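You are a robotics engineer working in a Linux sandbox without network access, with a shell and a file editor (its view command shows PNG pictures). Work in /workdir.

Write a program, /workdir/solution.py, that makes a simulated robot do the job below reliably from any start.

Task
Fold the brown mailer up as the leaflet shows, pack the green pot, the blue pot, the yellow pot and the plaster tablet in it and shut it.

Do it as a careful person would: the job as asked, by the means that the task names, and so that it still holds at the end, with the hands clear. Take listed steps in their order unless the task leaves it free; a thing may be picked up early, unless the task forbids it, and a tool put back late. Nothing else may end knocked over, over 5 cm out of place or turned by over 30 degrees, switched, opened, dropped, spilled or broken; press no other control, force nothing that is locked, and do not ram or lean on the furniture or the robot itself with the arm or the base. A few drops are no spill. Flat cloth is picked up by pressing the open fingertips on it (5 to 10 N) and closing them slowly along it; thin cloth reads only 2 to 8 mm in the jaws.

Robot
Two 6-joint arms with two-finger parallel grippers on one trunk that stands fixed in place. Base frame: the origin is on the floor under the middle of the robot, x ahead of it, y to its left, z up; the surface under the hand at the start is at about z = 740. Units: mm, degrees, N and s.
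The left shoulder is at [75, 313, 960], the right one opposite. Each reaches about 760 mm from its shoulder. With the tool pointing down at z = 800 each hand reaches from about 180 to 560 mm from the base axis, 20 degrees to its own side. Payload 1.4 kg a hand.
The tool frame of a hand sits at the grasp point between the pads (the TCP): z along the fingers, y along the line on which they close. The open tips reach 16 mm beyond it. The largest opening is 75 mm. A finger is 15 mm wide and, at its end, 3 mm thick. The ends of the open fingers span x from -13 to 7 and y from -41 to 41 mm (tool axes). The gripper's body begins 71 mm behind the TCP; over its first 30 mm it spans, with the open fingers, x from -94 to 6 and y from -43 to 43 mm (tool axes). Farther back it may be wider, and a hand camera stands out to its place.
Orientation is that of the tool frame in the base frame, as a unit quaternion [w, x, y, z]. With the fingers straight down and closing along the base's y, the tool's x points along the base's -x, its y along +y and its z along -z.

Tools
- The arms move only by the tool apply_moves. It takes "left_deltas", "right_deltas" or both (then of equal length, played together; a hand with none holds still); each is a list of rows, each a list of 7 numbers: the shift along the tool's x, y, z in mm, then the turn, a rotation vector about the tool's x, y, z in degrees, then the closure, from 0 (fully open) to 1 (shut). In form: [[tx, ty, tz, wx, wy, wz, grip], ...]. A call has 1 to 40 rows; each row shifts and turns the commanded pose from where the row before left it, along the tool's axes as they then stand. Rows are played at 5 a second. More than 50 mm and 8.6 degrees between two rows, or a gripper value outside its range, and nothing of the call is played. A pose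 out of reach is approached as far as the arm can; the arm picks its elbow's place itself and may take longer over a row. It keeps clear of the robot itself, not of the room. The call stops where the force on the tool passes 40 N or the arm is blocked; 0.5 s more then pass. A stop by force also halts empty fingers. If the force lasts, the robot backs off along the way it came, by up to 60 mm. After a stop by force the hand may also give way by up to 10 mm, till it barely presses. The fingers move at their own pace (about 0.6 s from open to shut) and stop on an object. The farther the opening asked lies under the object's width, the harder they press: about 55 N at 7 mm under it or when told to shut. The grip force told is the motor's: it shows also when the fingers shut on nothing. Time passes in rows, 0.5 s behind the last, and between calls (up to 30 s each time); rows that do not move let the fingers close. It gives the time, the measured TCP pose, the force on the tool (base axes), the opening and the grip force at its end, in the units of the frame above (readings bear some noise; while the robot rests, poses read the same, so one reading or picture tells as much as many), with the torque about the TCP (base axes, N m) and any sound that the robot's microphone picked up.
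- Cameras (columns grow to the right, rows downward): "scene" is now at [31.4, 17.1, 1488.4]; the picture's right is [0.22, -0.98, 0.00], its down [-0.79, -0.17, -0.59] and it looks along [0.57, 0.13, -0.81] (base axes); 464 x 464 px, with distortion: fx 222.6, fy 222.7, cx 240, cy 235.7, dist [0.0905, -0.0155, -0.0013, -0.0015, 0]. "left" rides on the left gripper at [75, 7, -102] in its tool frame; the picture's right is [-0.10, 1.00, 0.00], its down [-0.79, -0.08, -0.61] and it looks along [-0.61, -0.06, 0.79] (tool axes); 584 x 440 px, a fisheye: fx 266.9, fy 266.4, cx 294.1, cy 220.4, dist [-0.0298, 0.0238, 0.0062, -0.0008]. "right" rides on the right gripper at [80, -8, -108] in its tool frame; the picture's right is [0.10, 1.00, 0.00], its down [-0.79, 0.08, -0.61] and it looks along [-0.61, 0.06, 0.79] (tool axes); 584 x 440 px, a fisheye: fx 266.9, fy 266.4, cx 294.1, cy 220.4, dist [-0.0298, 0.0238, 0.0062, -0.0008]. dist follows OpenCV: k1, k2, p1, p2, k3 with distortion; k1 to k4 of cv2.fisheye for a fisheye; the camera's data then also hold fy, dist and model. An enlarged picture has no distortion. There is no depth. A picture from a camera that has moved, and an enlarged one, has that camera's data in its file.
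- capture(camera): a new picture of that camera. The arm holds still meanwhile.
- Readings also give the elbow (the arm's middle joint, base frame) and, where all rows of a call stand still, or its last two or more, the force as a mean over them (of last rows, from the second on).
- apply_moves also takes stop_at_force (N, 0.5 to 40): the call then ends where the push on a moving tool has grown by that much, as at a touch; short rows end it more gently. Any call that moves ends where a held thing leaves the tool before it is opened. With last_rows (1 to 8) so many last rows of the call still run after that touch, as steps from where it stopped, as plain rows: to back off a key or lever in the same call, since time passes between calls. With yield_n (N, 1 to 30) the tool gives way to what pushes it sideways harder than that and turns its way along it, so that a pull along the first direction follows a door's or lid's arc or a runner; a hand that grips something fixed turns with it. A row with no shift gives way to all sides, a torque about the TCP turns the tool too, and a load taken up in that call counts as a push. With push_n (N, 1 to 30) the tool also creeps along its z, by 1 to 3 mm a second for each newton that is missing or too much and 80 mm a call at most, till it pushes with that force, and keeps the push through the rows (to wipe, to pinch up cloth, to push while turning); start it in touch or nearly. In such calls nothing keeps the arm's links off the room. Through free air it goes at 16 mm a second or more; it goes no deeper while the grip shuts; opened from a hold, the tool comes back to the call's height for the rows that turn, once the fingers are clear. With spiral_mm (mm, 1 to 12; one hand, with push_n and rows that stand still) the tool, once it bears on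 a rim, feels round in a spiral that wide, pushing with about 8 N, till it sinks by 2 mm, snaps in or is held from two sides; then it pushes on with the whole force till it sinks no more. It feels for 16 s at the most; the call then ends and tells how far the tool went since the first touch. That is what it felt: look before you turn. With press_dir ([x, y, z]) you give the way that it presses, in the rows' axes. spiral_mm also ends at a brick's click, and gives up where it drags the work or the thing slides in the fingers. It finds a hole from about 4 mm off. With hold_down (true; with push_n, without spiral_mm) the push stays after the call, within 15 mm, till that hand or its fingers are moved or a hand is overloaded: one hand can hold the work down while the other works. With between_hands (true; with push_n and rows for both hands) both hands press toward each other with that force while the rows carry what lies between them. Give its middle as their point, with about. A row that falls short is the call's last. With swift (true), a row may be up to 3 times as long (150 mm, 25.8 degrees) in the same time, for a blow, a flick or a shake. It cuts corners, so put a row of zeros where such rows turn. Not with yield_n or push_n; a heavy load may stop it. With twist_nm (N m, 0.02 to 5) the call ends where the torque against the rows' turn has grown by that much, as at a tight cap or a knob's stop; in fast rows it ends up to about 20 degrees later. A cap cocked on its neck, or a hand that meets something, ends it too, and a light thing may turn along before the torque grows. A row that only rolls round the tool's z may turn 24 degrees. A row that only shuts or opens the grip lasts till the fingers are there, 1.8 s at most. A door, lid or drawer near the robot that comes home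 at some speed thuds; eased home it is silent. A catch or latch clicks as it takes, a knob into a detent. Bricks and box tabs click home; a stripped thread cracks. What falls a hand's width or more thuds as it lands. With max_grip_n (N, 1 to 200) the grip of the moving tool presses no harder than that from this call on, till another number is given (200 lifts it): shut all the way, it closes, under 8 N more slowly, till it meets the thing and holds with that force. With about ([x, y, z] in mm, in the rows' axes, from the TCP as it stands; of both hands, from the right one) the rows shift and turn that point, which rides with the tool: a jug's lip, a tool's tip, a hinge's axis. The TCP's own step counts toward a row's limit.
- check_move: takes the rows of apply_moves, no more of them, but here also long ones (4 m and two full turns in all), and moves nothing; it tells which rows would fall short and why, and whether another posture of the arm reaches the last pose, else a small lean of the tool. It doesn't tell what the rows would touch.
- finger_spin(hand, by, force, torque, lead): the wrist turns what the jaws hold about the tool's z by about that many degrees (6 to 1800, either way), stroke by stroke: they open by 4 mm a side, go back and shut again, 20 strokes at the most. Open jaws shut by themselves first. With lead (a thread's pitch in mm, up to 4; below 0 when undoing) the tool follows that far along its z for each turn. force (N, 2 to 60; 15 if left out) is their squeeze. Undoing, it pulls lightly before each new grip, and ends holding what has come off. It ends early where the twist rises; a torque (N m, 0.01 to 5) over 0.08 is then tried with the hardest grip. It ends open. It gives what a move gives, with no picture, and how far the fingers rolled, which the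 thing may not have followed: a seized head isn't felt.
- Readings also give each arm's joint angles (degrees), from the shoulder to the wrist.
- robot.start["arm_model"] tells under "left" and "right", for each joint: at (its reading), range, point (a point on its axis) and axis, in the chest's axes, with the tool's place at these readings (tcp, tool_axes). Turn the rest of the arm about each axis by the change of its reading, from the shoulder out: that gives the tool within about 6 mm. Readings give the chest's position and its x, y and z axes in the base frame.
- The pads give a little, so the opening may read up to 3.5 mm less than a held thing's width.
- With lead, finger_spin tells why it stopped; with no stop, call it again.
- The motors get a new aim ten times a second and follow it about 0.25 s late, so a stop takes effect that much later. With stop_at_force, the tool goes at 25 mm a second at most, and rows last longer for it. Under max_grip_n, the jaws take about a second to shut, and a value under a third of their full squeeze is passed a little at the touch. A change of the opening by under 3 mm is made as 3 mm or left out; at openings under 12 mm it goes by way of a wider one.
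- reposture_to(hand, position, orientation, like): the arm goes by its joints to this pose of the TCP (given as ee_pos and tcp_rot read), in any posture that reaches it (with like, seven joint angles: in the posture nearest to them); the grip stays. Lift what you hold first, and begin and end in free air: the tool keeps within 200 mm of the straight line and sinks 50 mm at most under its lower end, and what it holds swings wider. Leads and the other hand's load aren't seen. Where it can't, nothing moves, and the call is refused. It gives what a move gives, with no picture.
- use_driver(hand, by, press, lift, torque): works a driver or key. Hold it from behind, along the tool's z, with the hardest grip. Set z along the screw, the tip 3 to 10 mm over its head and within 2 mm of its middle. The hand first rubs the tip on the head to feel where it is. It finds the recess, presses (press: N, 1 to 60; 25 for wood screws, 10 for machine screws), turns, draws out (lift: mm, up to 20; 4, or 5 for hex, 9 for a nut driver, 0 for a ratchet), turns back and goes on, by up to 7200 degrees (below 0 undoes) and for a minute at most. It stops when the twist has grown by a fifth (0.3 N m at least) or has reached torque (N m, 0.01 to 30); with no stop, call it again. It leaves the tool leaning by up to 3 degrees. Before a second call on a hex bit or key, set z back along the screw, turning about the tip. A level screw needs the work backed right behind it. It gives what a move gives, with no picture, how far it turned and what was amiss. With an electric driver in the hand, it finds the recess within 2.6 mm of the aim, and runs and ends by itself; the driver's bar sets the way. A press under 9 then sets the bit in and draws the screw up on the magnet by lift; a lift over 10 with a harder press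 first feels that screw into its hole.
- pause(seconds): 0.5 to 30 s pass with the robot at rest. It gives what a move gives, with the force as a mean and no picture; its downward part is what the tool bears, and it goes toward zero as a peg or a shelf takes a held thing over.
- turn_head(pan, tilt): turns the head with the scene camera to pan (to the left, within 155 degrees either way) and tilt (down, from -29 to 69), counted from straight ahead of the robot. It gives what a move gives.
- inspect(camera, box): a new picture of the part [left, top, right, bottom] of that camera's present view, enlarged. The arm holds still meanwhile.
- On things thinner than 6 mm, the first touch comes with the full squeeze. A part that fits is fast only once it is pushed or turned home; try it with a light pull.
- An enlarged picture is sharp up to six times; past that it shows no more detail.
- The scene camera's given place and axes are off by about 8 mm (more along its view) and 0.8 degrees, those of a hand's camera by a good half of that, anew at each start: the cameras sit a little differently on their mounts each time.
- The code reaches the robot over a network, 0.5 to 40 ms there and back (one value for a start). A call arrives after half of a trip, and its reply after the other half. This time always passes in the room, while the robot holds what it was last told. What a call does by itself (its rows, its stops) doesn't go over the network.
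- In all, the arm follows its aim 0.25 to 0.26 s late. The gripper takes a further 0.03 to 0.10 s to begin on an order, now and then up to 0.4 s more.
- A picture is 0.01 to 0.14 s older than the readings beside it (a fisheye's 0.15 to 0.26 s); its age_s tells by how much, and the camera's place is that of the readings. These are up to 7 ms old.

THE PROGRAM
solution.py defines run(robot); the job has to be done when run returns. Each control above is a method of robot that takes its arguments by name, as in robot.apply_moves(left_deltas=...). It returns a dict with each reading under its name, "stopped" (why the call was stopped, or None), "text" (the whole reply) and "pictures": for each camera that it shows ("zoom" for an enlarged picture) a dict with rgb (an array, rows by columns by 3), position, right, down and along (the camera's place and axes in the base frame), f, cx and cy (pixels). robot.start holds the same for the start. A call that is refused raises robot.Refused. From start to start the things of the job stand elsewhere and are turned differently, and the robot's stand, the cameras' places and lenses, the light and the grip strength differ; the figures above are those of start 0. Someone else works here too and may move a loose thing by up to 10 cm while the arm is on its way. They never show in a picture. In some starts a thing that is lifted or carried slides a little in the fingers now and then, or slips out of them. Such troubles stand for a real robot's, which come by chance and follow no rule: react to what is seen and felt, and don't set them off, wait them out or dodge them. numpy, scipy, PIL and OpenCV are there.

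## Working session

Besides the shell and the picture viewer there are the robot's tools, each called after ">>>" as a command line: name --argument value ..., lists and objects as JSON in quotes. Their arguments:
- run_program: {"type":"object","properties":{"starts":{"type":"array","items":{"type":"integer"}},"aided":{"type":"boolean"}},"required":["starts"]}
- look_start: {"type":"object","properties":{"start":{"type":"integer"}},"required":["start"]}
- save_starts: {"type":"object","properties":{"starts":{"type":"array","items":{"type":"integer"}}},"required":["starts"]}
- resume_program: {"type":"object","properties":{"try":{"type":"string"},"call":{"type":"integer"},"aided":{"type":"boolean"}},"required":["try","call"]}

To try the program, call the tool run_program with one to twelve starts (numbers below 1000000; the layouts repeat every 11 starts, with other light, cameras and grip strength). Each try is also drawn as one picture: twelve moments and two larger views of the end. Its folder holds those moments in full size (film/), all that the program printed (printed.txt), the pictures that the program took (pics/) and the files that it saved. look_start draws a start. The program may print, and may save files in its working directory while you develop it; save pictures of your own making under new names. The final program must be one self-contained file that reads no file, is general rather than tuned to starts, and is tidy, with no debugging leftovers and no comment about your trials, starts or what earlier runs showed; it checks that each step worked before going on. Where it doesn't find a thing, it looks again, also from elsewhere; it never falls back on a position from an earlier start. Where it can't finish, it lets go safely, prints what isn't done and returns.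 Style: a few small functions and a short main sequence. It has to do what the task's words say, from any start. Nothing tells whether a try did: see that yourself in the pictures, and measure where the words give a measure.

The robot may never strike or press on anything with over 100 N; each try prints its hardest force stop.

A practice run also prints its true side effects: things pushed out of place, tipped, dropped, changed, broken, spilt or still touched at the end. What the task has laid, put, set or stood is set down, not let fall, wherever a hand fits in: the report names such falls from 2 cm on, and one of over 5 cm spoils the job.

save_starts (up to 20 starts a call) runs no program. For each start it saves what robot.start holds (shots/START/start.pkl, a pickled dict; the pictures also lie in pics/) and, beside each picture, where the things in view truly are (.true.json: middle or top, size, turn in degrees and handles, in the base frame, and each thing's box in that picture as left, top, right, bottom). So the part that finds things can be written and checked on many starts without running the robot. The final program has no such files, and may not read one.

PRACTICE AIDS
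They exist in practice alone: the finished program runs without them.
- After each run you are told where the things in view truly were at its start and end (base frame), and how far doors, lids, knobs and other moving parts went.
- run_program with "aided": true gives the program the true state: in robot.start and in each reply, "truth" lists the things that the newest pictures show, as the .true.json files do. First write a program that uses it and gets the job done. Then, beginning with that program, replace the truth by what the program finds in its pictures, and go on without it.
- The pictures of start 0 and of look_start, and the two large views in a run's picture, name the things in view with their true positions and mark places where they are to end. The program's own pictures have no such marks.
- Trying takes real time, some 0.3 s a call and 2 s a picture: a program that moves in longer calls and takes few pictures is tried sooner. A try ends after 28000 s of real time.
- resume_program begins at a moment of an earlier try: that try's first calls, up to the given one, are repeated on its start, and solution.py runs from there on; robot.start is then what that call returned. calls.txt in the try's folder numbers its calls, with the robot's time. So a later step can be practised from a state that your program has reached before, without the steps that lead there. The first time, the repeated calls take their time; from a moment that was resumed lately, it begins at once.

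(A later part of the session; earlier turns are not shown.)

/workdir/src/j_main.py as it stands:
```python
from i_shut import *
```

```bash
cd /workdir; cat src/i_shut.py; cat main_dev.py; cat hook.py; cat dry2.py
```

```text
from h_fold import *

# ---------------------------------------------------------------- packing and shutting

BERTHS = dict(zip(THINGS, ((-57, -57), (-8, -18), (31, 21), (67, 58))))      # where each is lowered, and slid to


def straighten(rig):
    """Slides the tray back to its place."""
    rig.look()
    work, hand = work_places(rig)[1], rig.hands[L]
    off = rig.mailer.pose.minus(work)
    if np.abs(off[:2]).max() > 15 or abs(off[5]) > 4:
        hold_front(rig, hand, 30, 55)
        rig.holder.go(*[(0, 87, 2, between(rig.mailer.pose, work, t)) for t in (.3, .6, 1)], step=10)
        rig.mailer, rig.holder.frame = Mailer(work, rig.mailer.angles), work
        release(rig, 87)
        rig.look()


def pack(rig, name):
    """Lowers a thing into the tray and slides it up to its neighbour."""
    (hand, _, across), held = pick(rig, name, search(rig, [name])[name])
    (above, berth), side, v = BERTHS[name], SIGN[hand.h], 0 if name == TABLET else -4

    def at(u, v, z):
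        return carrying(hand, held, rig.mailer.pose((u, v, z)), yaw_of(rig.mailer.pose) - 90 * side)

    carry(hand, held, rig.mailer.pose((side * 185, -25, 0)), yaw_of(rig.mailer.pose) - 90 * side)
    hand.go(at(side * 150, -20, 68), at(above, -14, 68), step=25)
    rig.look(hand)
    require(hand.width() > 20, f'the {name} slipped out')
    hand.go(*(at(above, v, z) for z in (62, 40, 20, 9)), at(berth, v, 8), at(berth, v, 2), step=9)
    hand.let_go(hand.width() + 10, 0, vec(0, 0, 75))
    hand.go(hand.aim._replace(pose=Pose(rig.mailer.pose.Q @ (side * 110, -30, 30)) @ hand.aim.pose), step=30)


def flap_aim(hand, u, angle, width, back=0, press=0, hinge=(50, 147)):
    """Jaws on the tuck flap, which leans forward by an angle."""
    Q = wall_tool(90 - angle, 30)
    return hand.at(vec(u, *hinge) + 17 * slope(90 - angle) - back * Q[:, 2], Q, width, -press * Z)


def hold_lid(rig, hand, u):
    """Pinches the flap and stands the lid upright."""
    def at(width, back):
        angles = rig.mailer.angles
        return flap_aim(hand, u, angles['back'] + angles['lid'] + angles['flap'] - 90, width, back, 0, rig.mailer.place('lid', 0, 194.4)[1:])

    rig.look()
    hand.travel(at(42, 85))
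    rig.look(hand)
    hand.go(at(42, 80), at(42, 45), *(at(w, 0) for w in (42, 26, 15, 7, 0, 0)), step=20)
    require(1 < hand.width() < 5, 'the lid is not in the hand')
    hand.go(flap_aim(hand, u, 0, 0), flap_aim(hand, u, 0, 0, press=6), step=8)
    rig.look(expect={'lid': 90 - rig.mailer.angles['back'], 'flap': 0})


def wing_aim(hand, u, v, width=45, force=NONE, z=98):
    """The place is that of the front finger."""
    return hand.at((u, v, z), end_tool(33, 8), width, vec(*force, 0)[:3], finger=-Y)


def pinch_wing(rig, hand):
    """A finger sweeps the wing round from behind, and the jaws press it flat against the lid."""
    hand.travel(wing_aim(hand, 195, 72, z=140))
    rig.look(hand)
    hand.go(wing_aim(hand, 155, 70, z=110), wing_aim(hand, 121, 67), step=20)
    hand.go(*(wing_aim(hand, u, v, 45, force) for u, v, *force in
              ((121, 40, 0, -2.5), (119, 27, -1, -2.5), (111, 19, -2.5, -1.5), (99, 17, -3, 0), (85, 20, -3, 1), (76, 26, -2, 2))), step=10)
    hand.go(*(wing_aim(hand, 74, v, w) for v, w in ((29, 26), (34, 17), (39, 10), (40, 7))), wing_aim(hand, 74, 40, 7, (0, 0, -4)), step=10)
    rig.mailer.angles[hand.h + ' wing'] = 165


def leave_wing(rig, hand):
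    hand.go(*(wing_aim(hand, *stop) for stop in ((75, 35, 18), (77, 29, 30), (83, 21, 40), (108, 17))),
            wing_aim(hand, 143, 17, z=118), wing_aim(hand, 215, 10, z=150), step=20)
    rig.mailer.angles[hand.h + ' wing'] = 98


def fold_wing(rig, h):
    """Leaflet 6: one wing."""
    name, holder = h + ' wing', rig.hands[OTHER[h]]
    hold_lid(rig, holder, 35)
    pinch_wing(rig, rig.hands[h])
    rig.wait(3)
    leave_wing(rig, rig.hands[h])
    holder.let_go(30, 60, vec(90, 0, 35))
    require(rig.look(doubt={name: (0, 130)})[name] > 83, f'the {name} does not stay in')


def lid_aim(hand, lid, flap, pitch, spare=2, push=0, press=0, r=30):
    """One finger is behind the lid and one on the flap, which they hold folded; pitch is the hand's, forward."""
    edge = vec(35, 48.5, 52.7) + 94 * slope(90 - lid)
    p, behind = edge + r * slope(90 - lid - flap) - 2.5 * slope(-lid - flap), slope(180 - lid)
    width = (edge + 1.5 * behind - p) @ behind / (slope(180 - pitch) @ behind) + spare
    return hand.at(p, wall_tool(90 - pitch, 28), width, push * slope(-lid - flap) - press * Z, finger=-Y)


def fold_flap(rig, hand):
    """Leaflet 6: creases the flap, then folds it right down between the fingers."""
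    hand.go(*(flap_aim(hand, 45, a, 0, press=5, hinge=(50 + a / 25, 147)) for a in np.linspace(0, 74, 8)))
    rig.wait(3)
    hand.go(*(flap_aim(hand, 45, *stop) for stop in ((63, 0), (52, 0), (42, 0), (42, 22), (42, 22), (42, 22, 50), (42, 22, 80))), step=25)
    over = lid_aim(hand, 0, 10, 0, 36, r=33)
    hand.travel(over._replace(pose=Pose(rig.mailer.pose.Q @ (25, 0, 40)) @ over.pose))
    require(rig.look(hand, {'flap': 43}, {'flap': (0, 70)})['flap'] > 25, 'the flap does not stay bent')
    hand.go(*(lid_aim(hand, 0, flap, 0, spare, push, r=r) for flap, spare, push, r in
              ((10, 36, 0, 33), (30, 24, 0, 33), (50, 16, 1.5, 33), (70, 10, 4.5, 32), (90, 8, 5.3, 31), (106, 6, 5.3, 30), (120, 3, 5.3, 30))), step=11)
    rig.mailer.angles['flap'] = 118


def lower_lid(rig, hand):
    """Leaflet 7: leads the flap in behind the front wall, then presses the lid home."""
    def behind(lid, pitch, width, press, rise=0):
        p = vec(35, 48.5, 52.7 + rise) + 68 * slope(90 - lid) - 2 * slope(-lid)
        return hand.at(p, wall_tool(90 - pitch, 28), width, -press * Z, finger=Y)

    hand.go(*(lid_aim(hand, lid, 120, pitch, press=4) for lid, pitch in ((10, 8), (22, 17), (35, 26), (48, 35), (58, 42), (68, 47))), step=10)
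    hand.go(behind(70, 35, 33, 4), behind(73, 20, 38, 4), behind(78, 5, 50, 4), step=10)
    hand.go(behind(85, 0, 65, 5), behind(92, 0, 70, 7), behind(93, 0, 70, 10), step=6)
    rig.wait(5)
    hand.go(*(behind(90, 0, 70, 0, rise) for rise in (0, 30, 100)))
    rig.mailer.angles.update({'lid': 91, 'flap': 90, 'left wing': 95, 'right wing': 95})


def shut(rig):
    """Leaflet 6 and 7: the left wing, the flap, and the lid."""
    left, right = rig.hands[L], rig.hands[R]
    hold_lid(rig, right, 45)
    pinch_wing(rig, left)
    fold_flap(rig, right)
    leave_wing(rig, left)
    rig.look()
    lower_lid(rig, right)
    for hand in (left, right):
        hand.home()
    angles = rig.look(doubt={'lid': (40, 95)})
    require(angles['back'] + angles['lid'] > 173, 'the lid is not shut')
import sys; sys.path.insert(0,'/workdir')
import hook,traceback
from hook import *
def run(robot):
    rig,done=begin(robot,True)
    steps=[('survey',survey),('clear',clear_table),('square',lay_square),('walls',raise_walls),('earsR',lambda r:fold_ears(r,R)),('side',crease_side),('earsL',lambda r:fold_ears(r,L)),('rollR',roll_right),('rollL',roll_left),('straight',straighten),
      *[(n.split()[0],lambda r,n=n:pack(r,n)) for n in THINGS],('straight2',straighten),('wing',lambda r:fold_wing(r,R)),('shut',shut)]
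    if done: steps=steps[[n for n,_ in steps].index(done)+1:]
    for name,f in steps:
        try: f(rig)
        except Trouble as e: log('TROUBLE',name,e); print('TROUBLE',name,str(e)[:100]); rig.from_head(grid(rig.mailer.pose.p,250,250).reshape(-1,3)); [rig.from_hand(h) for h in rig.hands.values()]; break
        except Exception: log(traceback.format_exc()); print(traceback.format_exc()[-400:]); break
        checkpoint(rig,name)
    else: print('all done')
"""Development wrapper: logs truth beside estimates, saves states and the data of each look."""
import sys,pickle,glob,os,io,re; sys.path.insert(0,'/workdir/src')
import j_main as J, f_move as F, g_lay as G
from j_main import *
np.set_printoptions(precision=1,suppress=True,linewidth=220)
TN={n:'brown mailer '+{'front':'front wall','back':'back wall','flap':'tuck flap'}.get(n,n.replace('outer','outer wall').replace('inner','inner wall').replace('top','wall top').replace('wing','lid wing')) for n in HINGES}
short=lambda n:n.replace('left ','L').replace('right ','R').replace('front ear','fe').replace('back ear','be').replace('outer','out').replace('inner','in').replace('front','F').replace('back','B')
class Spy:
    def __init__(s,robot,n=0): s.r=robot; s.n=n; s.start=robot.start; s.Refused=robot.Refused; s.truth={}; s.t=robot.start['clock']
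    def __getattr__(s,name):
        def f(**k):
            r=getattr(s.r,name)(**k); s.n+=name!='check_move'; s.t=r.get('clock',s.t)
            if name in('capture','inspect'): s.truth.update({t['name']:t for t in r.get('truth',[])})
            for k in r:
                if 'leant' in k or 'out of reach' in k or k=='heard': log('  !',k,str(r[k])[:110])
            return r
        return f
LOG=[]; SPY=None; SAVE=True
def log(*a):
    s=io.StringIO(); print(f'{SPY.n}@{SPY.t:.0f}',*a,file=s); LOG.append(s.getvalue())
    with open('log.txt','a') as f: f.write(s.getvalue())
def truth_of(T):
    t=T.get('brown mailer'); return (on_table(*t['centre'][:2],t['yaw']) if t else None),{n:T[TN[n]]['now'] for n in HINGES if TN[n] in T and 'now' in T[TN[n]]}
look0,settle0=Rig.look,F.settle; VIEWS=[]
def settle1(views,m,doubt):
    r=settle0(views,m,doubt); VIEWS.append(([(v.lens,v.pose,v.spheres) for v in views],m,doubt,r)); return r
F.settle=settle1
def look1(rig,hand=None,expect=None,doubt=None):
    SPY.truth={}; VIEWS.clear()
    try: return look0(rig,hand,expect,doubt)
    finally:
        if VIEWS:
            m,q=max((v[3] for v in VIEWS),key=lambda r:r[1]); tp,ta=truth_of(SPY.truth)
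            if SAVE: pickle.dump((VIEWS[0],tp,ta,getattr(rig,'gauge',None)),open(f'look{SPY.n:04d}.pkl','wb'))
            e=(getattr(rig,'gauge',Pose())@m.pose).minus(tp)[[0,1,5]] if tp else ''
            log('look',sys._getframe(1).f_code.co_name,hand.h[0] if hand else '-',f'q{q:.2f}'+'*'*(len(VIEWS)>1),np.round([*m.pose.p[:2],yaw_of(m.pose)]).astype(int),'err',e,' '.join(f'{short(n)}{a:.0f}'+(f'/{ta[n]:.0f}' if n in ta and abs(ta[n]-a)>3 else '' if n in ta else '?') for n,a in m.angles.items() if abs(a)>4 or abs(ta.get(n,0))>4))
Rig.look=look1
SEEN={}
def changes(rig):
    ta=truth_of({t['name']:t for t in rig.reply.get('truth',[])})[1]; out=[]
    for n,a in ta.items():
        if abs(a-SEEN.get(n,0))>1.9: out.append(f'{short(n)}{a:.0f}'); SEEN[n]=a
    return ' '.join(out)
move0=Rig.move
def move1(rig,ways,step=15,slow=1,**o):
    f=sys._getframe(1)
    while f.f_code.co_name in('go','travel','move1','let_go','home'): f=f.f_back
    try: move0(rig,ways,step,slow,**o)
    finally:
        for hand in ways:
            M=rig.mailer.pose; want=hand.mirror*M.inv()(hand.aim.pose(hand.aim.tip)); T={t['name']:t for t in rig.reply.get('truth',[])}
            log('  .',f.f_code.co_name,f.f_lineno,hand.h[0],np.round(want).astype(int),'off',np.round(hand.tip()-want).astype(int),f'w{hand.width():.1f}','F',round(np.linalg.norm(rig.reply[hand.h+'_ft_force'])),changes(rig))
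Rig.move=move1
cal0=G.calibrate
def cal1(arms,blank,S):
    r=cal0(arms,blank,S); rig=arms[L].rig; tp=truth_of(SPY.truth)[0]
    if tp: rig.gauge=tp@r[0].inv()
    log('cal',len(S),round(r[2].cost),r[0].minus(tp)[[0,1,5]] if tp else '',r[1].p,*[(a.error,(a.told_mount.inv()@a.mount).p) for a in arms.values()]); return r
G.calibrate=cal1
def checkpoint(rig,name):
    rig.wait(.5); r,rig.robot=rig.robot,None; rep=rig.reply; rig.reply={k:v for k,v in rep.items() if k!='pictures'}
    if SAVE: pickle.dump((rig,SPY.n,name),open(f'state_{name}.pkl','wb'))
    rig.robot=r; log('== done',name,time.strftime('%X'))
def begin(robot,resume=None):
    global SPY
    if robot.start['clock']>0 and resume:
        for f in sorted(glob.glob('/workdir/runs/*/state_*.pkl'))[::-1]:
            rig,n,name=pickle.load(open(f,'rb'))
            if abs(rig.reply['clock']-robot.start['clock'])<.25 and np.allclose(rig.reply['left_ee_pos'],robot.start['left_ee_pos'],atol=1.5):
                SPY=rig.robot=Spy(robot,n); log('resumed',f); return rig,name
        raise SystemExit('no state')
    SPY=Spy(robot); return Rig(SPY),None
"""Kinematic dry run of the new code: python3 dry2.py x y [dx dy dyaw] [steps]"""
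import sys; sys.path.insert(0,'/workdir/src')
import dry,pickle,numpy as np
import j_main as J, f_move as F, g_lay as G, h_fold as H, i_shut as I, d_arm as D
from j_main import *
np.set_printoptions(precision=1,suppress=True,linewidth=200)
class Fake(dry.Fake):
    def reply(s,**k):
        r=super().reply(); r['stopped']=None; r['heard']='click'; return r
    def apply_moves(s,**k):
        import io,contextlib
        o=io.StringIO()
        with contextlib.redirect_stdout(o): r=super().apply_moves(**k)
        f=sys._getframe(2)
        while f.f_code.co_name in('go','travel','move','let_go','home'): f=f.f_back
        if o.getvalue(): print('  ','phys' if s.phys else 'cmd ',f.f_code.co_name,f.f_lineno,o.getvalue().split(' ',3)[3].strip())
        return r
def look(rig,hand=None,expect=None,doubt=None):
    rig.mailer=rig.mailer.folded(expect or {}); 
    for n in (doubt or {}):
        if 'wing' in n: rig.mailer.angles[n]=97
    return rig.mailer.angles
Rig.look=look; Rig.from_hand=lambda s,h:None
Hand.joints=lambda s:getattr(s,'goal',vec(s.rig.reply[s.h+'_joint angles'])[JOINTS])
Hand.width=lambda s:max(s.aim.width,getattr(s,'holding',2.2)) if s.aim else 75
TH={}
def search(rig,names):
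    for h in rig.hands.values(): h.home()
    return {n:TH[n] for n in names}
def find_thing(view,name,p,span):
    for h in RIG.hands.values(): h.holding=THINGS[name].width
    return 1,TH[name]
G.search=I.search=search; G.find_thing=find_thing
def run(x,y,d=(0,0,0),phys=False,only=None):
    global RIG
    f=Fake(0); f.phys=phys
    F.SPRING=D.SPRING*(1e9 if phys else 1); F.FRICTION=D.FRICTION*(0 if phys else 1)
    rig=RIG=Rig(f); rig.table=Table(x-125,y+370,None,None); flat,work=work_places(rig)
    rig.mailer=Mailer(flat@Pose((d[0],d[1],0),turn(0,0,d[2])))
    for k,n in enumerate(THINGS): TH[n]=on_table(430+60*(k%2),300 if k<2 else -250,-80)
    for h in rig.hands.values(): h.home()
    def jolt(r): r.mailer=Mailer(work@Pose((d[0],d[1],0),turn(0,0,d[2])),r.mailer.angles); [setattr(h,'holding',2.2) for h in r.hands.values()]
    steps=[('lift',lift_front),('back',lambda r:crease_back(r,50)),('earsR',lambda r:fold_ears(r,R)),('side',crease_side),('jolt',jolt),('earsL',lambda r:fold_ears(r,L)),('rollR',roll_right),('rollL',roll_left),('straight',straighten),
           *[('pack',lambda r,n=n:pack(r,n)) for n in THINGS],('jolt',jolt),('wing',lambda r:fold_wing(r,R)),('shut',shut)]
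    for name,g in steps:
        try: g(rig)
        except Trouble as e:
            import traceback; tb=traceback.extract_tb(sys.exc_info()[2]); print('  TROUBLE',name,e,[(t.name,t.lineno) for t in tb if t.name not in('run','<lambda>','move','solve','require','<listcomp>')])
            for h in rig.hands.values(): h.command=reading_pose(rig.reply,h.h)
        if only==name: break
    print('phys' if phys else 'cmd',x,y,d,'calls',f.n,'time',round(f.t))
if __name__=='__main__':
    a=[float(v) for v in sys.argv[1:6]]
    for phys in(False,True): run(a[0],a[1],a[2:] or (0,0,0),phys,sys.argv[6] if len(sys.argv)>6 else None)
```

```bash
cd /workdir; cat dry.py; cat runs/072_start0/log.txt | cut -c1-200 | tail -70; nproc; free -g
```

```text
"""Kinematic dry run of solution.py: joint margins, table clearance and hand-hand clearance."""
import sys,json,pickle,runpy,numpy as np
from scipy.spatial.distance import cdist
from scipy.spatial.transform import Rotation as Ro
from kin import Kin
def finger_pts(w):
    P=[]
    for z,x0,t in [(16,-4,2),(8,-9,4),(0,-15,6),(-10,-24,9),(-20,-36,13),(-30,-50,18),(-40,-70,23),(-48,-92,25),(-58,-94,25),(-70,-94,25)]:
        for x in np.linspace(x0,6,int((6-x0)/12)+2):
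            for s in(-1,1):
                for y in(w/2,w/2+t): P.append([x,s*y,z])
    return np.array(P)
def box(x,y,z,st=14):
    g=[np.linspace(a,b,int((b-a)/st)+2) for a,b in(x,y,z)]; P=np.stack(np.meshgrid(*g),-1).reshape(-1,3)
    return P[np.any([(P[:,i]==g[i][0])|(P[:,i]==g[i][-1]) for i in range(3)],0)]
BODY=np.vstack([box((-94,6),(-43,43),(-90,-62)),box((-82,-8),(-36,36),(-150,-90)),box((58,104),(-24,24),(-135,-95)),box((0,60),(-8,8),(-140,-125))])
def hand(p,R,w): return np.vstack([finger_pts(w),BODY])@R.T+p
def envelope(p,R,w,pts):
    F=finger_pts(w); H=hand(p,R,w); A=[np.linspace(pts[i],pts[i+1],n) for i,n in((1,8),(2,14),(3,6),(4,4))]
    return np.vstack([H]+A),np.r_[np.full(len(F),7.),np.where(BODY[:,0]>7,7.,14.),np.full(28,54.),np.full(4,25.)]
PART=['fin']*len(finger_pts(0))+['cam' if x>7 else 'body' for x in BODY[:,0]]+['upper']*8+['fore']*14+['w1']*6+['w2']*4
class Refused(Exception): pass
class Fake:
    Refused=Refused; phys=True
    def __init__(s,n,start=None):
        st=pickle.load(open(f'/workdir/shots/{n}/start.pkl','rb')); s.k={h:Kin(st,h) for h in('left','right')}
        s.pics=dict(st['pictures'],zoom=st['pictures']['scene']); s.start=start or st; s.start.setdefault('truth',json.load(open(f'/workdir/shots/{n}/pics/000_scene.true.json'))['things']+[dict(name='brown mailer '+x,now=0) for x in ('front wall','back wall','lid')])
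        s.q={h:np.array(s.start[h+'_joint angles'])[[0,1,3,4,5,6]] for h in s.k}
        s.p={h:s.k[h].fk(s.q[h])[0] for h in s.k}; s.R={h:s.k[h].fk(s.q[h])[1] for h in s.k}; s.w={h:75. for h in s.k}; s.n=0; s.t=0
    def reply(s,**k):
        r=dict(s.start); r['clock']=round(s.t,1)
        for h in s.k:
            q=Ro.from_matrix(s.R[h]).as_quat(); r[h+'_ee_pos']=s.p[h].tolist(); r[h+'_tcp_rot']=[q[3],*q[:3]]; r[h+'_joint angles']=np.insert(s.q[h],2,0).round(1).tolist(); r[h+'_grip_width']=s.w[h]
        r['pictures']=s.pics; return r
    def cloud(s,h):
        P,r=envelope(s.p[h],s.R[h],s.w[h],s.k[h].fk(s.q[h])[2]); return P,r
    def apply_moves(s,left_deltas=None,right_deltas=None,**k):
        s.n+=1; D={h:d for h,d in(('left',left_deltas),('right',right_deltas)) if d}; n=len(list(D.values())[0]); assert n<=40; s.t+=.2*n+.5
        bad={}
        for i in range(n):
            for h,d in D.items():
                r=np.array(d[i]); assert np.linalg.norm(r[:3])<=50 and np.linalg.norm(r[3:6])<=8.6,r
                s.p[h]=s.p[h]+s.R[h]@r[:3]; s.R[h]=s.R[h]@Ro.from_rotvec(np.radians(r[3:6])).as_matrix(); s.w[h]=75*(1-r[6])
                s.q[h],e,m=s.k[h].ik(s.p[h],s.R[h],s.q[h])
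                if e>1 or m<3: bad[h+' joints']=(s.q[h].round().tolist(),round(e))
                P=s.cloud(h)[0]; tipz=(s.p[h][2]+(s.R[h]@np.array([[0,0],[s.w[h]/2,-s.w[h]/2],[16,16]]))[2]).min()
                H=hand(s.p[h],s.R[h],s.w[h]); body=H[((H-s.p[h])@s.R[h][:,2])<-25][:,2].min()+max(0,740-tipz)
                if body<748 and s.phys: bad[h+' body z']=round(body-740)
            (A,a),(B,b)=s.cloud('left'),s.cloud('right'); D2=cdist(A,B)-a[:,None]-b; soft=np.isin(PART,['fin','cam'])*(0 if s.phys else 99); D2=D2+soft[:,None]+soft; d=D2.min(); ia,ib=divmod(D2.argmin(),len(B))
            if d<0: bad['gap']=min(bad.get('gap',(99,)),(round(d),PART[ia],PART[ib],i))
            for h in D:
                P,r=s.cloud(h); e=(np.linalg.norm(np.maximum(0,np.maximum([-60,-380,880]-P,P-[130,380,925])),axis=1)-np.minimum(r,45))[np.array(PART)!='upper'].min()
                if e<0: bad[h+' plate']=round(e)
        if bad: print('!! call',s.n,bad)
        return s.reply()
    def __getattr__(s,name):
        def f(**k): s.n+=1; return s.reply()
        return f
if __name__=='__main__':
    import io,contextlib,dev
    dev.DRY=True
    for phys in(False,True):
        f=Fake(int(sys.argv[1])) if sys.argv[1].isdigit() else Fake(0,pickle.load(open(f'/workdir/last_{sys.argv[1]}.pkl','rb')))
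        f.phys=phys; out=io.StringIO()
        if phys: dev.KP[:]=1e9
        try:
            with contextlib.redirect_stdout(out): runpy.run_path(sys.argv[2] if len(sys.argv)>2 else 'solution.py')['run'](f)
        finally:
            print('\n'.join(l for l in out.getvalue().split('\n') if l.startswith('!!'))); print('phys' if phys else 'cmd','calls',f.n,'time',round(f.t))
59@97   . drag 231 l [82 32 58] off [-1  1  1] w0.0 F 9 
60@100   . drag 231 r [75 60 58] off [-2 -1  0] w0.0 F 5 
61@103   . drag 232 l [82 32  3] off [ 0 -2  0] w0.0 F 14 
61@103   . drag 232 r [75 60  3] off [-3 -3  0] w0.0 F 12 
62@104   . drag 233 l [50 35  3] off [ 0 -4  1] w0.0 F 13 
62@104   . drag 233 r [110  30   3] off [-1 -1  1] w0.0 F 10 
63@106   . drag 234 l [50 35 58] off [1 0 0] w0.0 F 4 
63@106   . drag 234 r [110  30  58] off [ 1 -1 -2] w0.0 F 7 
64@106 look lay_square - q0.98 [404  42 -97] err [-0.3  0.2 -0.4] 
65@108 == done square 12:00:03
66@108 look raise_walls - q0.98 [404  42 -97] err [-0.2  0.3 -0.4] 
67@108 look lay_square - q0.98 [404  42 -97] err [-0.2  0.2 -0.4] 
68@110   . lift_front 99 r [42 88 70] off [0 0 1] w0.0 F 18 
69@112   . lift_front 100 r [42 88  3] off [ 1  0 -3] w0.0 F 23 
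70@116   . get_under 76 l [  42 -116   45] off [ 3 -4 -1] w63.7 F 4 
72@116 look get_under l q0.90 [404  40 -98] err [-0.8 -1.4 -0.6] 
73@118   . get_under 78 l [  42 -111   -1] off [-1 -2  3] w63.6 F 9 
74@120   . get_under 80 l [  42 -100    2] off [-1  1  1] w64.1 F 11 
75@124   . get_under 84 l [ 42 -99  12] off [ 0  1 -1] w64.2 F 5 B4
76@126   . get_under 84 l [ 42 -99  15] off [-8 48 26] w63.7 F 6 B0
77@127   . get_under 88 l [ 42 -99  40] off [1 1 1] w63.7 F 3 
78@129   . get_under 76 l [  42 -116   45] off [ 0 -2  0] w63.7 F 7 
80@129 look get_under l q0.92 [404  41 -98] err [-0.8 -0.8 -0.7] 
81@131   . get_under 78 l [  42 -111   -1] off [ 0 -2  2] w63.6 F 7 
82@133   . get_under 80 l [  42 -100    1] off [0 2 1] w64.3 F 9 
83@137   . get_under 84 l [ 42 -98  12] off [4 4 0] w64.3 F 4 B4
84@139   . get_under 84 l [ 42 -98  14] off [2 7 1] w64.2 F 3 B7
85@142   . get_under 84 l [ 42 -96  30] off [ 2 14  9] w64.1 F 4 F5 B15
86@143   . lift_front 103 r [42 88  3] off [-3 -1  0] w0.0 F 16 
87@146   . lift_front 104 l [ 42 -28  91] off [  1 -11  -8] w29.9 F 9 B36 lid3
88@148   . lift_front 106 l [ 42 -27  92] off [ 0 -3 -2] w2.6 F 4 F8 B42
89@151   . lift_front 108 r [220  88 120] off [ 1 -1 -3] w0.0 F 2 B32
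90@156   . lift_front 109 r [453 -55 199] off [ 0 -1 -1] w75.0 F 3 
91@162   . crease_back 129 l [ 64 -12 117] off [-5  4 13] w2.8 F 7 F12 B86
92@165   . crease_back 130 l [144  24  49] off [3 7 7] w2.8 F 13 F-5 B140 lid24 Lbe-5
94@178   . crease_back 134 l [ 19 -55  39] off [-12  19  13] w2.6 F 4 F73 B73 lid10 Lbe-1
95@180   . crease_back 136 l [ 18 -58  20] off [-6  9  8] w2.6 F 15 F82
96@180 look crease_back - q0.92 [414  29 -89] err [ 1.3  0.4 -0.1] F81 B78/73 lid3/10
97@181 == done walls 12:04:01
98@184   . fold_ear 164 r [171 -82  80] off [ 0  0 -2] w0.0 F 4 
100@184 look fold_ear r q0.76 [412  29 -89] err [-0.9  0.2 -0.1] F81 B77/73 lid5?
101@187   . fold_ear 166 r [126 -82  20] off [ 1 -1 -2] w0.0 F 4 
102@191   . fold_ear 167 r [ 75 -45  20] off [0 0 0] w0.0 F 8 Rfe172
104@198   . fold_ear 169 r [197 -35  70] off [-2  0 -1] w0.0 F 3 Rfe99
106@198 look fold_ear r q0.73 [413  26 -90] err [ 0.3 -2.9 -0.5] F81 B75 lid8? Rfe98
107@200   . fold_ear 164 r [171  84  80] off [ 0  0 -1] w0.0 F 4 
109@200 look fold_ear r q0.87 [413  28 -89] err [-0.4 -1.2 -0.4] F81 B74 lid9? Rfe99?
110@203   . fold_ear 166 r [126  85  20] off [0 0 0] w0.0 F 4 
111@207   . fold_ear 167 r [75 47 20] off [ 8  3 -4] w0.0 F 9 B68 Rbe155
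113@213   . fold_ear 169 r [197  38  70] off [ 0  0 -3] w0.0 F 4 Rbe89
115@213 look fold_ear r q0.77 [418  29 -88] err [ 0.9 -2.2 -0.7] F81 B69 lid9? Rfe98 Rbe89
116@215 == done earsR 12:06:25
117@219   . crease_side 196 r [265 -20  60] off [-1  1 -2] w0.0 F 2 
119@219 look crease_side r q0.82 [419  30 -88] err [ 1.9 -1.1 -0.8] F80 B70 lid8 Rfe99 Rbe88?
120@222   . crease_side 198 l [ 32 -47  79] off [-4  3  3] w2.6 F 4 F58
121@225   . crease_side 199 r [190 -20  28] off [ 8  3 -7] w0.0 F 6 F62 Rout7 Rtop4 Rin3
122@228   . crease_side 200 l [ 33 -66  29] off [ 3 -4  0] w2.8 F 16 F74 Rout10 Rtop7 Rin6
123@232   . crease_side 201 r [ 95 -20  84] off [2 3 0] w0.0 F 6 Rout89
125@237   . crease_side 203 r [245 -20  55] off [-1  1 -1] w0.0 F 2 Rout47 Rtop1 Rin1
127@237 look crease_side r q0.83 [412  34 -88] err [ 1.4 -0.7 -0.7] F72 B69 lid9? Rfe97 Rbe89? Rout47
128@239 == done side 12:07:55
129@240   . release 49 l [ 28 -64  27] off [ 2 -1  3] w2.6 F 3 F64
130@243   . release 50 l [158 -91 129] off [ 0 -6 -3] w29.6 F 4 
131@243 look hold_front - q0.87 [412  34 -89] err [ 1.8  1.3 -0.8] F45? B71? lid9? Rfe96/99 Rbe89 Rout45
132@249   . hold_front 60 r [  75 -120  112] off [ 0  0 -1] w40.0 F 6 F46
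135@249 look hold_front r q0.75* [ 417   94 -107] err [ 2.6  2.4 -0.2] F46 B70? lid9? Rfe101 Rbe87 Rout47
136@252   ! right hand out of reach, approached as far as the arm can row 11 (row 11: the arm would meet the other arm; short by 7.0 mm and 0.0 degrees)
136@252   ! the right forearm leant on something, up to 5 N 
136@252   . hold_front 62 r [ 55 -64  17] off [ -3 -42  39] w40.0 F 2 B70
136@252 TROUBLE earsL the arms were in each other's way
2
               total        used        free      shared  buff/cache   available
Mem:               3           0           3           0           0           3
Swap:              0           0           0
```

```bash
cd /workdir; grep -n "crease_back\|lift_front\|TROUBLE\|!" runs/072_start8/log.txt | cut -c1-170 | tail -22; echo; grep -n "TROUBLE\|!\|look" runs/072_start3/log.txt | cut -c1-150 | tail -12; cat t13.py | head -30
```

```text
56:78@123   . lift_front 99 r [42 88 70] off [ 0 -2  0] w0.0 F 9 
57:79@125   . lift_front 100 r [42 88  3] off [ 3 -2 -1] w0.0 F 25 
72:96@158   . lift_front 103 r [42 88  3] off [-2 -5  1] w0.0 F 17 
73:97@160   . lift_front 104 l [ 42 -28  91] off [  1 -12  -9] w30.4 F 12 B40
74:98@163   . lift_front 106 l [ 42 -27  92] off [-1 -7 -6] w2.6 F 7 F12
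75:99@165   . lift_front 108 r [220  88 120] off [ 2 -2 -2] w0.0 F 2 F9 B35
76:100@169   . lift_front 109 r [457  26 199] off [ 0 -1  0] w75.0 F 4 
77:101@175   . crease_back 129 l [ 60 -18 117] off [-2  4 10] w2.6 F 8 F12 B87
78:102@179   . crease_back 130 l [145   5  49] off [9 8 8] w2.6 F 13 F-3 B140 lid21 Lbe-4
79:104@191   . crease_back 134 l [  8 -53  39] off [-5 23 12] w2.6 F 5 F74 B73 lid8 Lbe-0
80:105@193   . crease_back 136 l [  7 -55  21] off [-3 13  8] w2.6 F 15 F82
81:106@193 look crease_back - q0.97 [416  30 -89] err [ 1.4 -0.8 -0.5] F66/82 B78/73 lid3/8
110:146@265   ! right hand out of reach, approached as far as the arm can row 8 (row 8: the arm would meet the other arm; short by 14.0 mm and 2.0 degrees)
112:146@265 TROUBLE earsL the arms were in each other's way

123:134@210 look lay_square - q0.96* [510  91 175] err [-0.2  1.2  0.4] 
132:141@219 look lay_square - q0.96* [505  89 180] err [-0.6  1.   0.2] 
141:147@228 look lay_square - q0.95 [ 501   89 -177] err [-0.3  1.   0.3] 
150:153@237 look lay_square - q0.96 [ 496   88 -174] err [-0.2  0.6  0.5] 
159:160@247 look lay_square - q0.96* [ 484   92 -162] err [-0.3  1.   0. ] 
168:167@257 look lay_square - q0.96* [ 467   89 -151] err [-0.3  1.1  0.1] 
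177:173@266 look lay_square - q0.96 [ 455   80 -145] err [-0.   1.1 -0.4] 
186:179@274 look lay_square - q0.95 [ 447   75 -141] err [-0.1  1.3 -0.4] 
195:186@284 look lay_square - q0.97* [ 455   64 -126] err [-0.8  0.6 -0.2] 
204:192@294 look lay_square - q0.97 [ 450   57 -117] err [-0.2  0.3 -0.4] 
213:198@303 look lay_square - q0.98 [ 447   52 -112] err [-0.9  0.2 -0.5] 
220:202@308 TROUBLE square stopped in row 5 (right hand): the force on the tool passed its limit at 40 N (the readings are from after the stop); the c
from dry2 import *
from scipy.spatial.distance import cdist
f=Fake(0); rig=Rig(f); left,right=rig.hands[L],rig.hands[R]
P=np.array(dry.PART)
def cloud(hand,aim):
    q,miss=hand.inverse(aim.pose,hand.facing(aim)); hand.goal=q; hand.sense=np.zeros(6)
    c=hand.target(aim,q); qc=hand.inverse(c,q)[0]; pose,pts,_=hand.forward(qc)
    return dry.envelope(pose.p,pose.Q,aim.width,pts),qc
def gaps(a,b):
    ((A,ra),q1),((B,rb),q2)=cloud(left,a),cloud(right,b); D=cdist(A,B)-ra[:,None]-rb
    return sorted((round(D[P==i][:,P==j].min()),str(i),str(j)) for i in set(P) for j in set(P))[:4],round(np.abs(q2[:,None]-right.limits).min())
def press(N=22,u=42,v=82,az=10,lean=27,cam=-10,fv=-2): return right.at((u,v,3),turn(0,0,az)@turn(0,lean,0)@tool(-Z,heading(cam)),0,(0,fv,-N))
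def finger(p,angle,lean,spin,force=NONE): return left.at(p,turn(0,0,-spin)@wall_tool(angle,lean),64,force,finger=-Y-Z)
if __name__=='__main__':
  rig.mailer=Mailer(on_table(407,46,-98))
  for push in(6,9): print(push,gaps(finger((42,-100,2),76,-8,15,(0,push,-3)),press()))
  for kw in(dict(N=16),dict(v=92),dict(v=92,az=30),dict(v=92,az=30,lean=22),dict(v=92,u=55),dict(v=92,cam=-60),dict(v=92,cam=-100,lean=22),dict(v=92,cam=30),dict(v=92,N=16,az=25,lean=30)):
    print(kw,gaps(finger((42,-100,2),76,-8,15,(0,6,-3)),press(**kw)))
```

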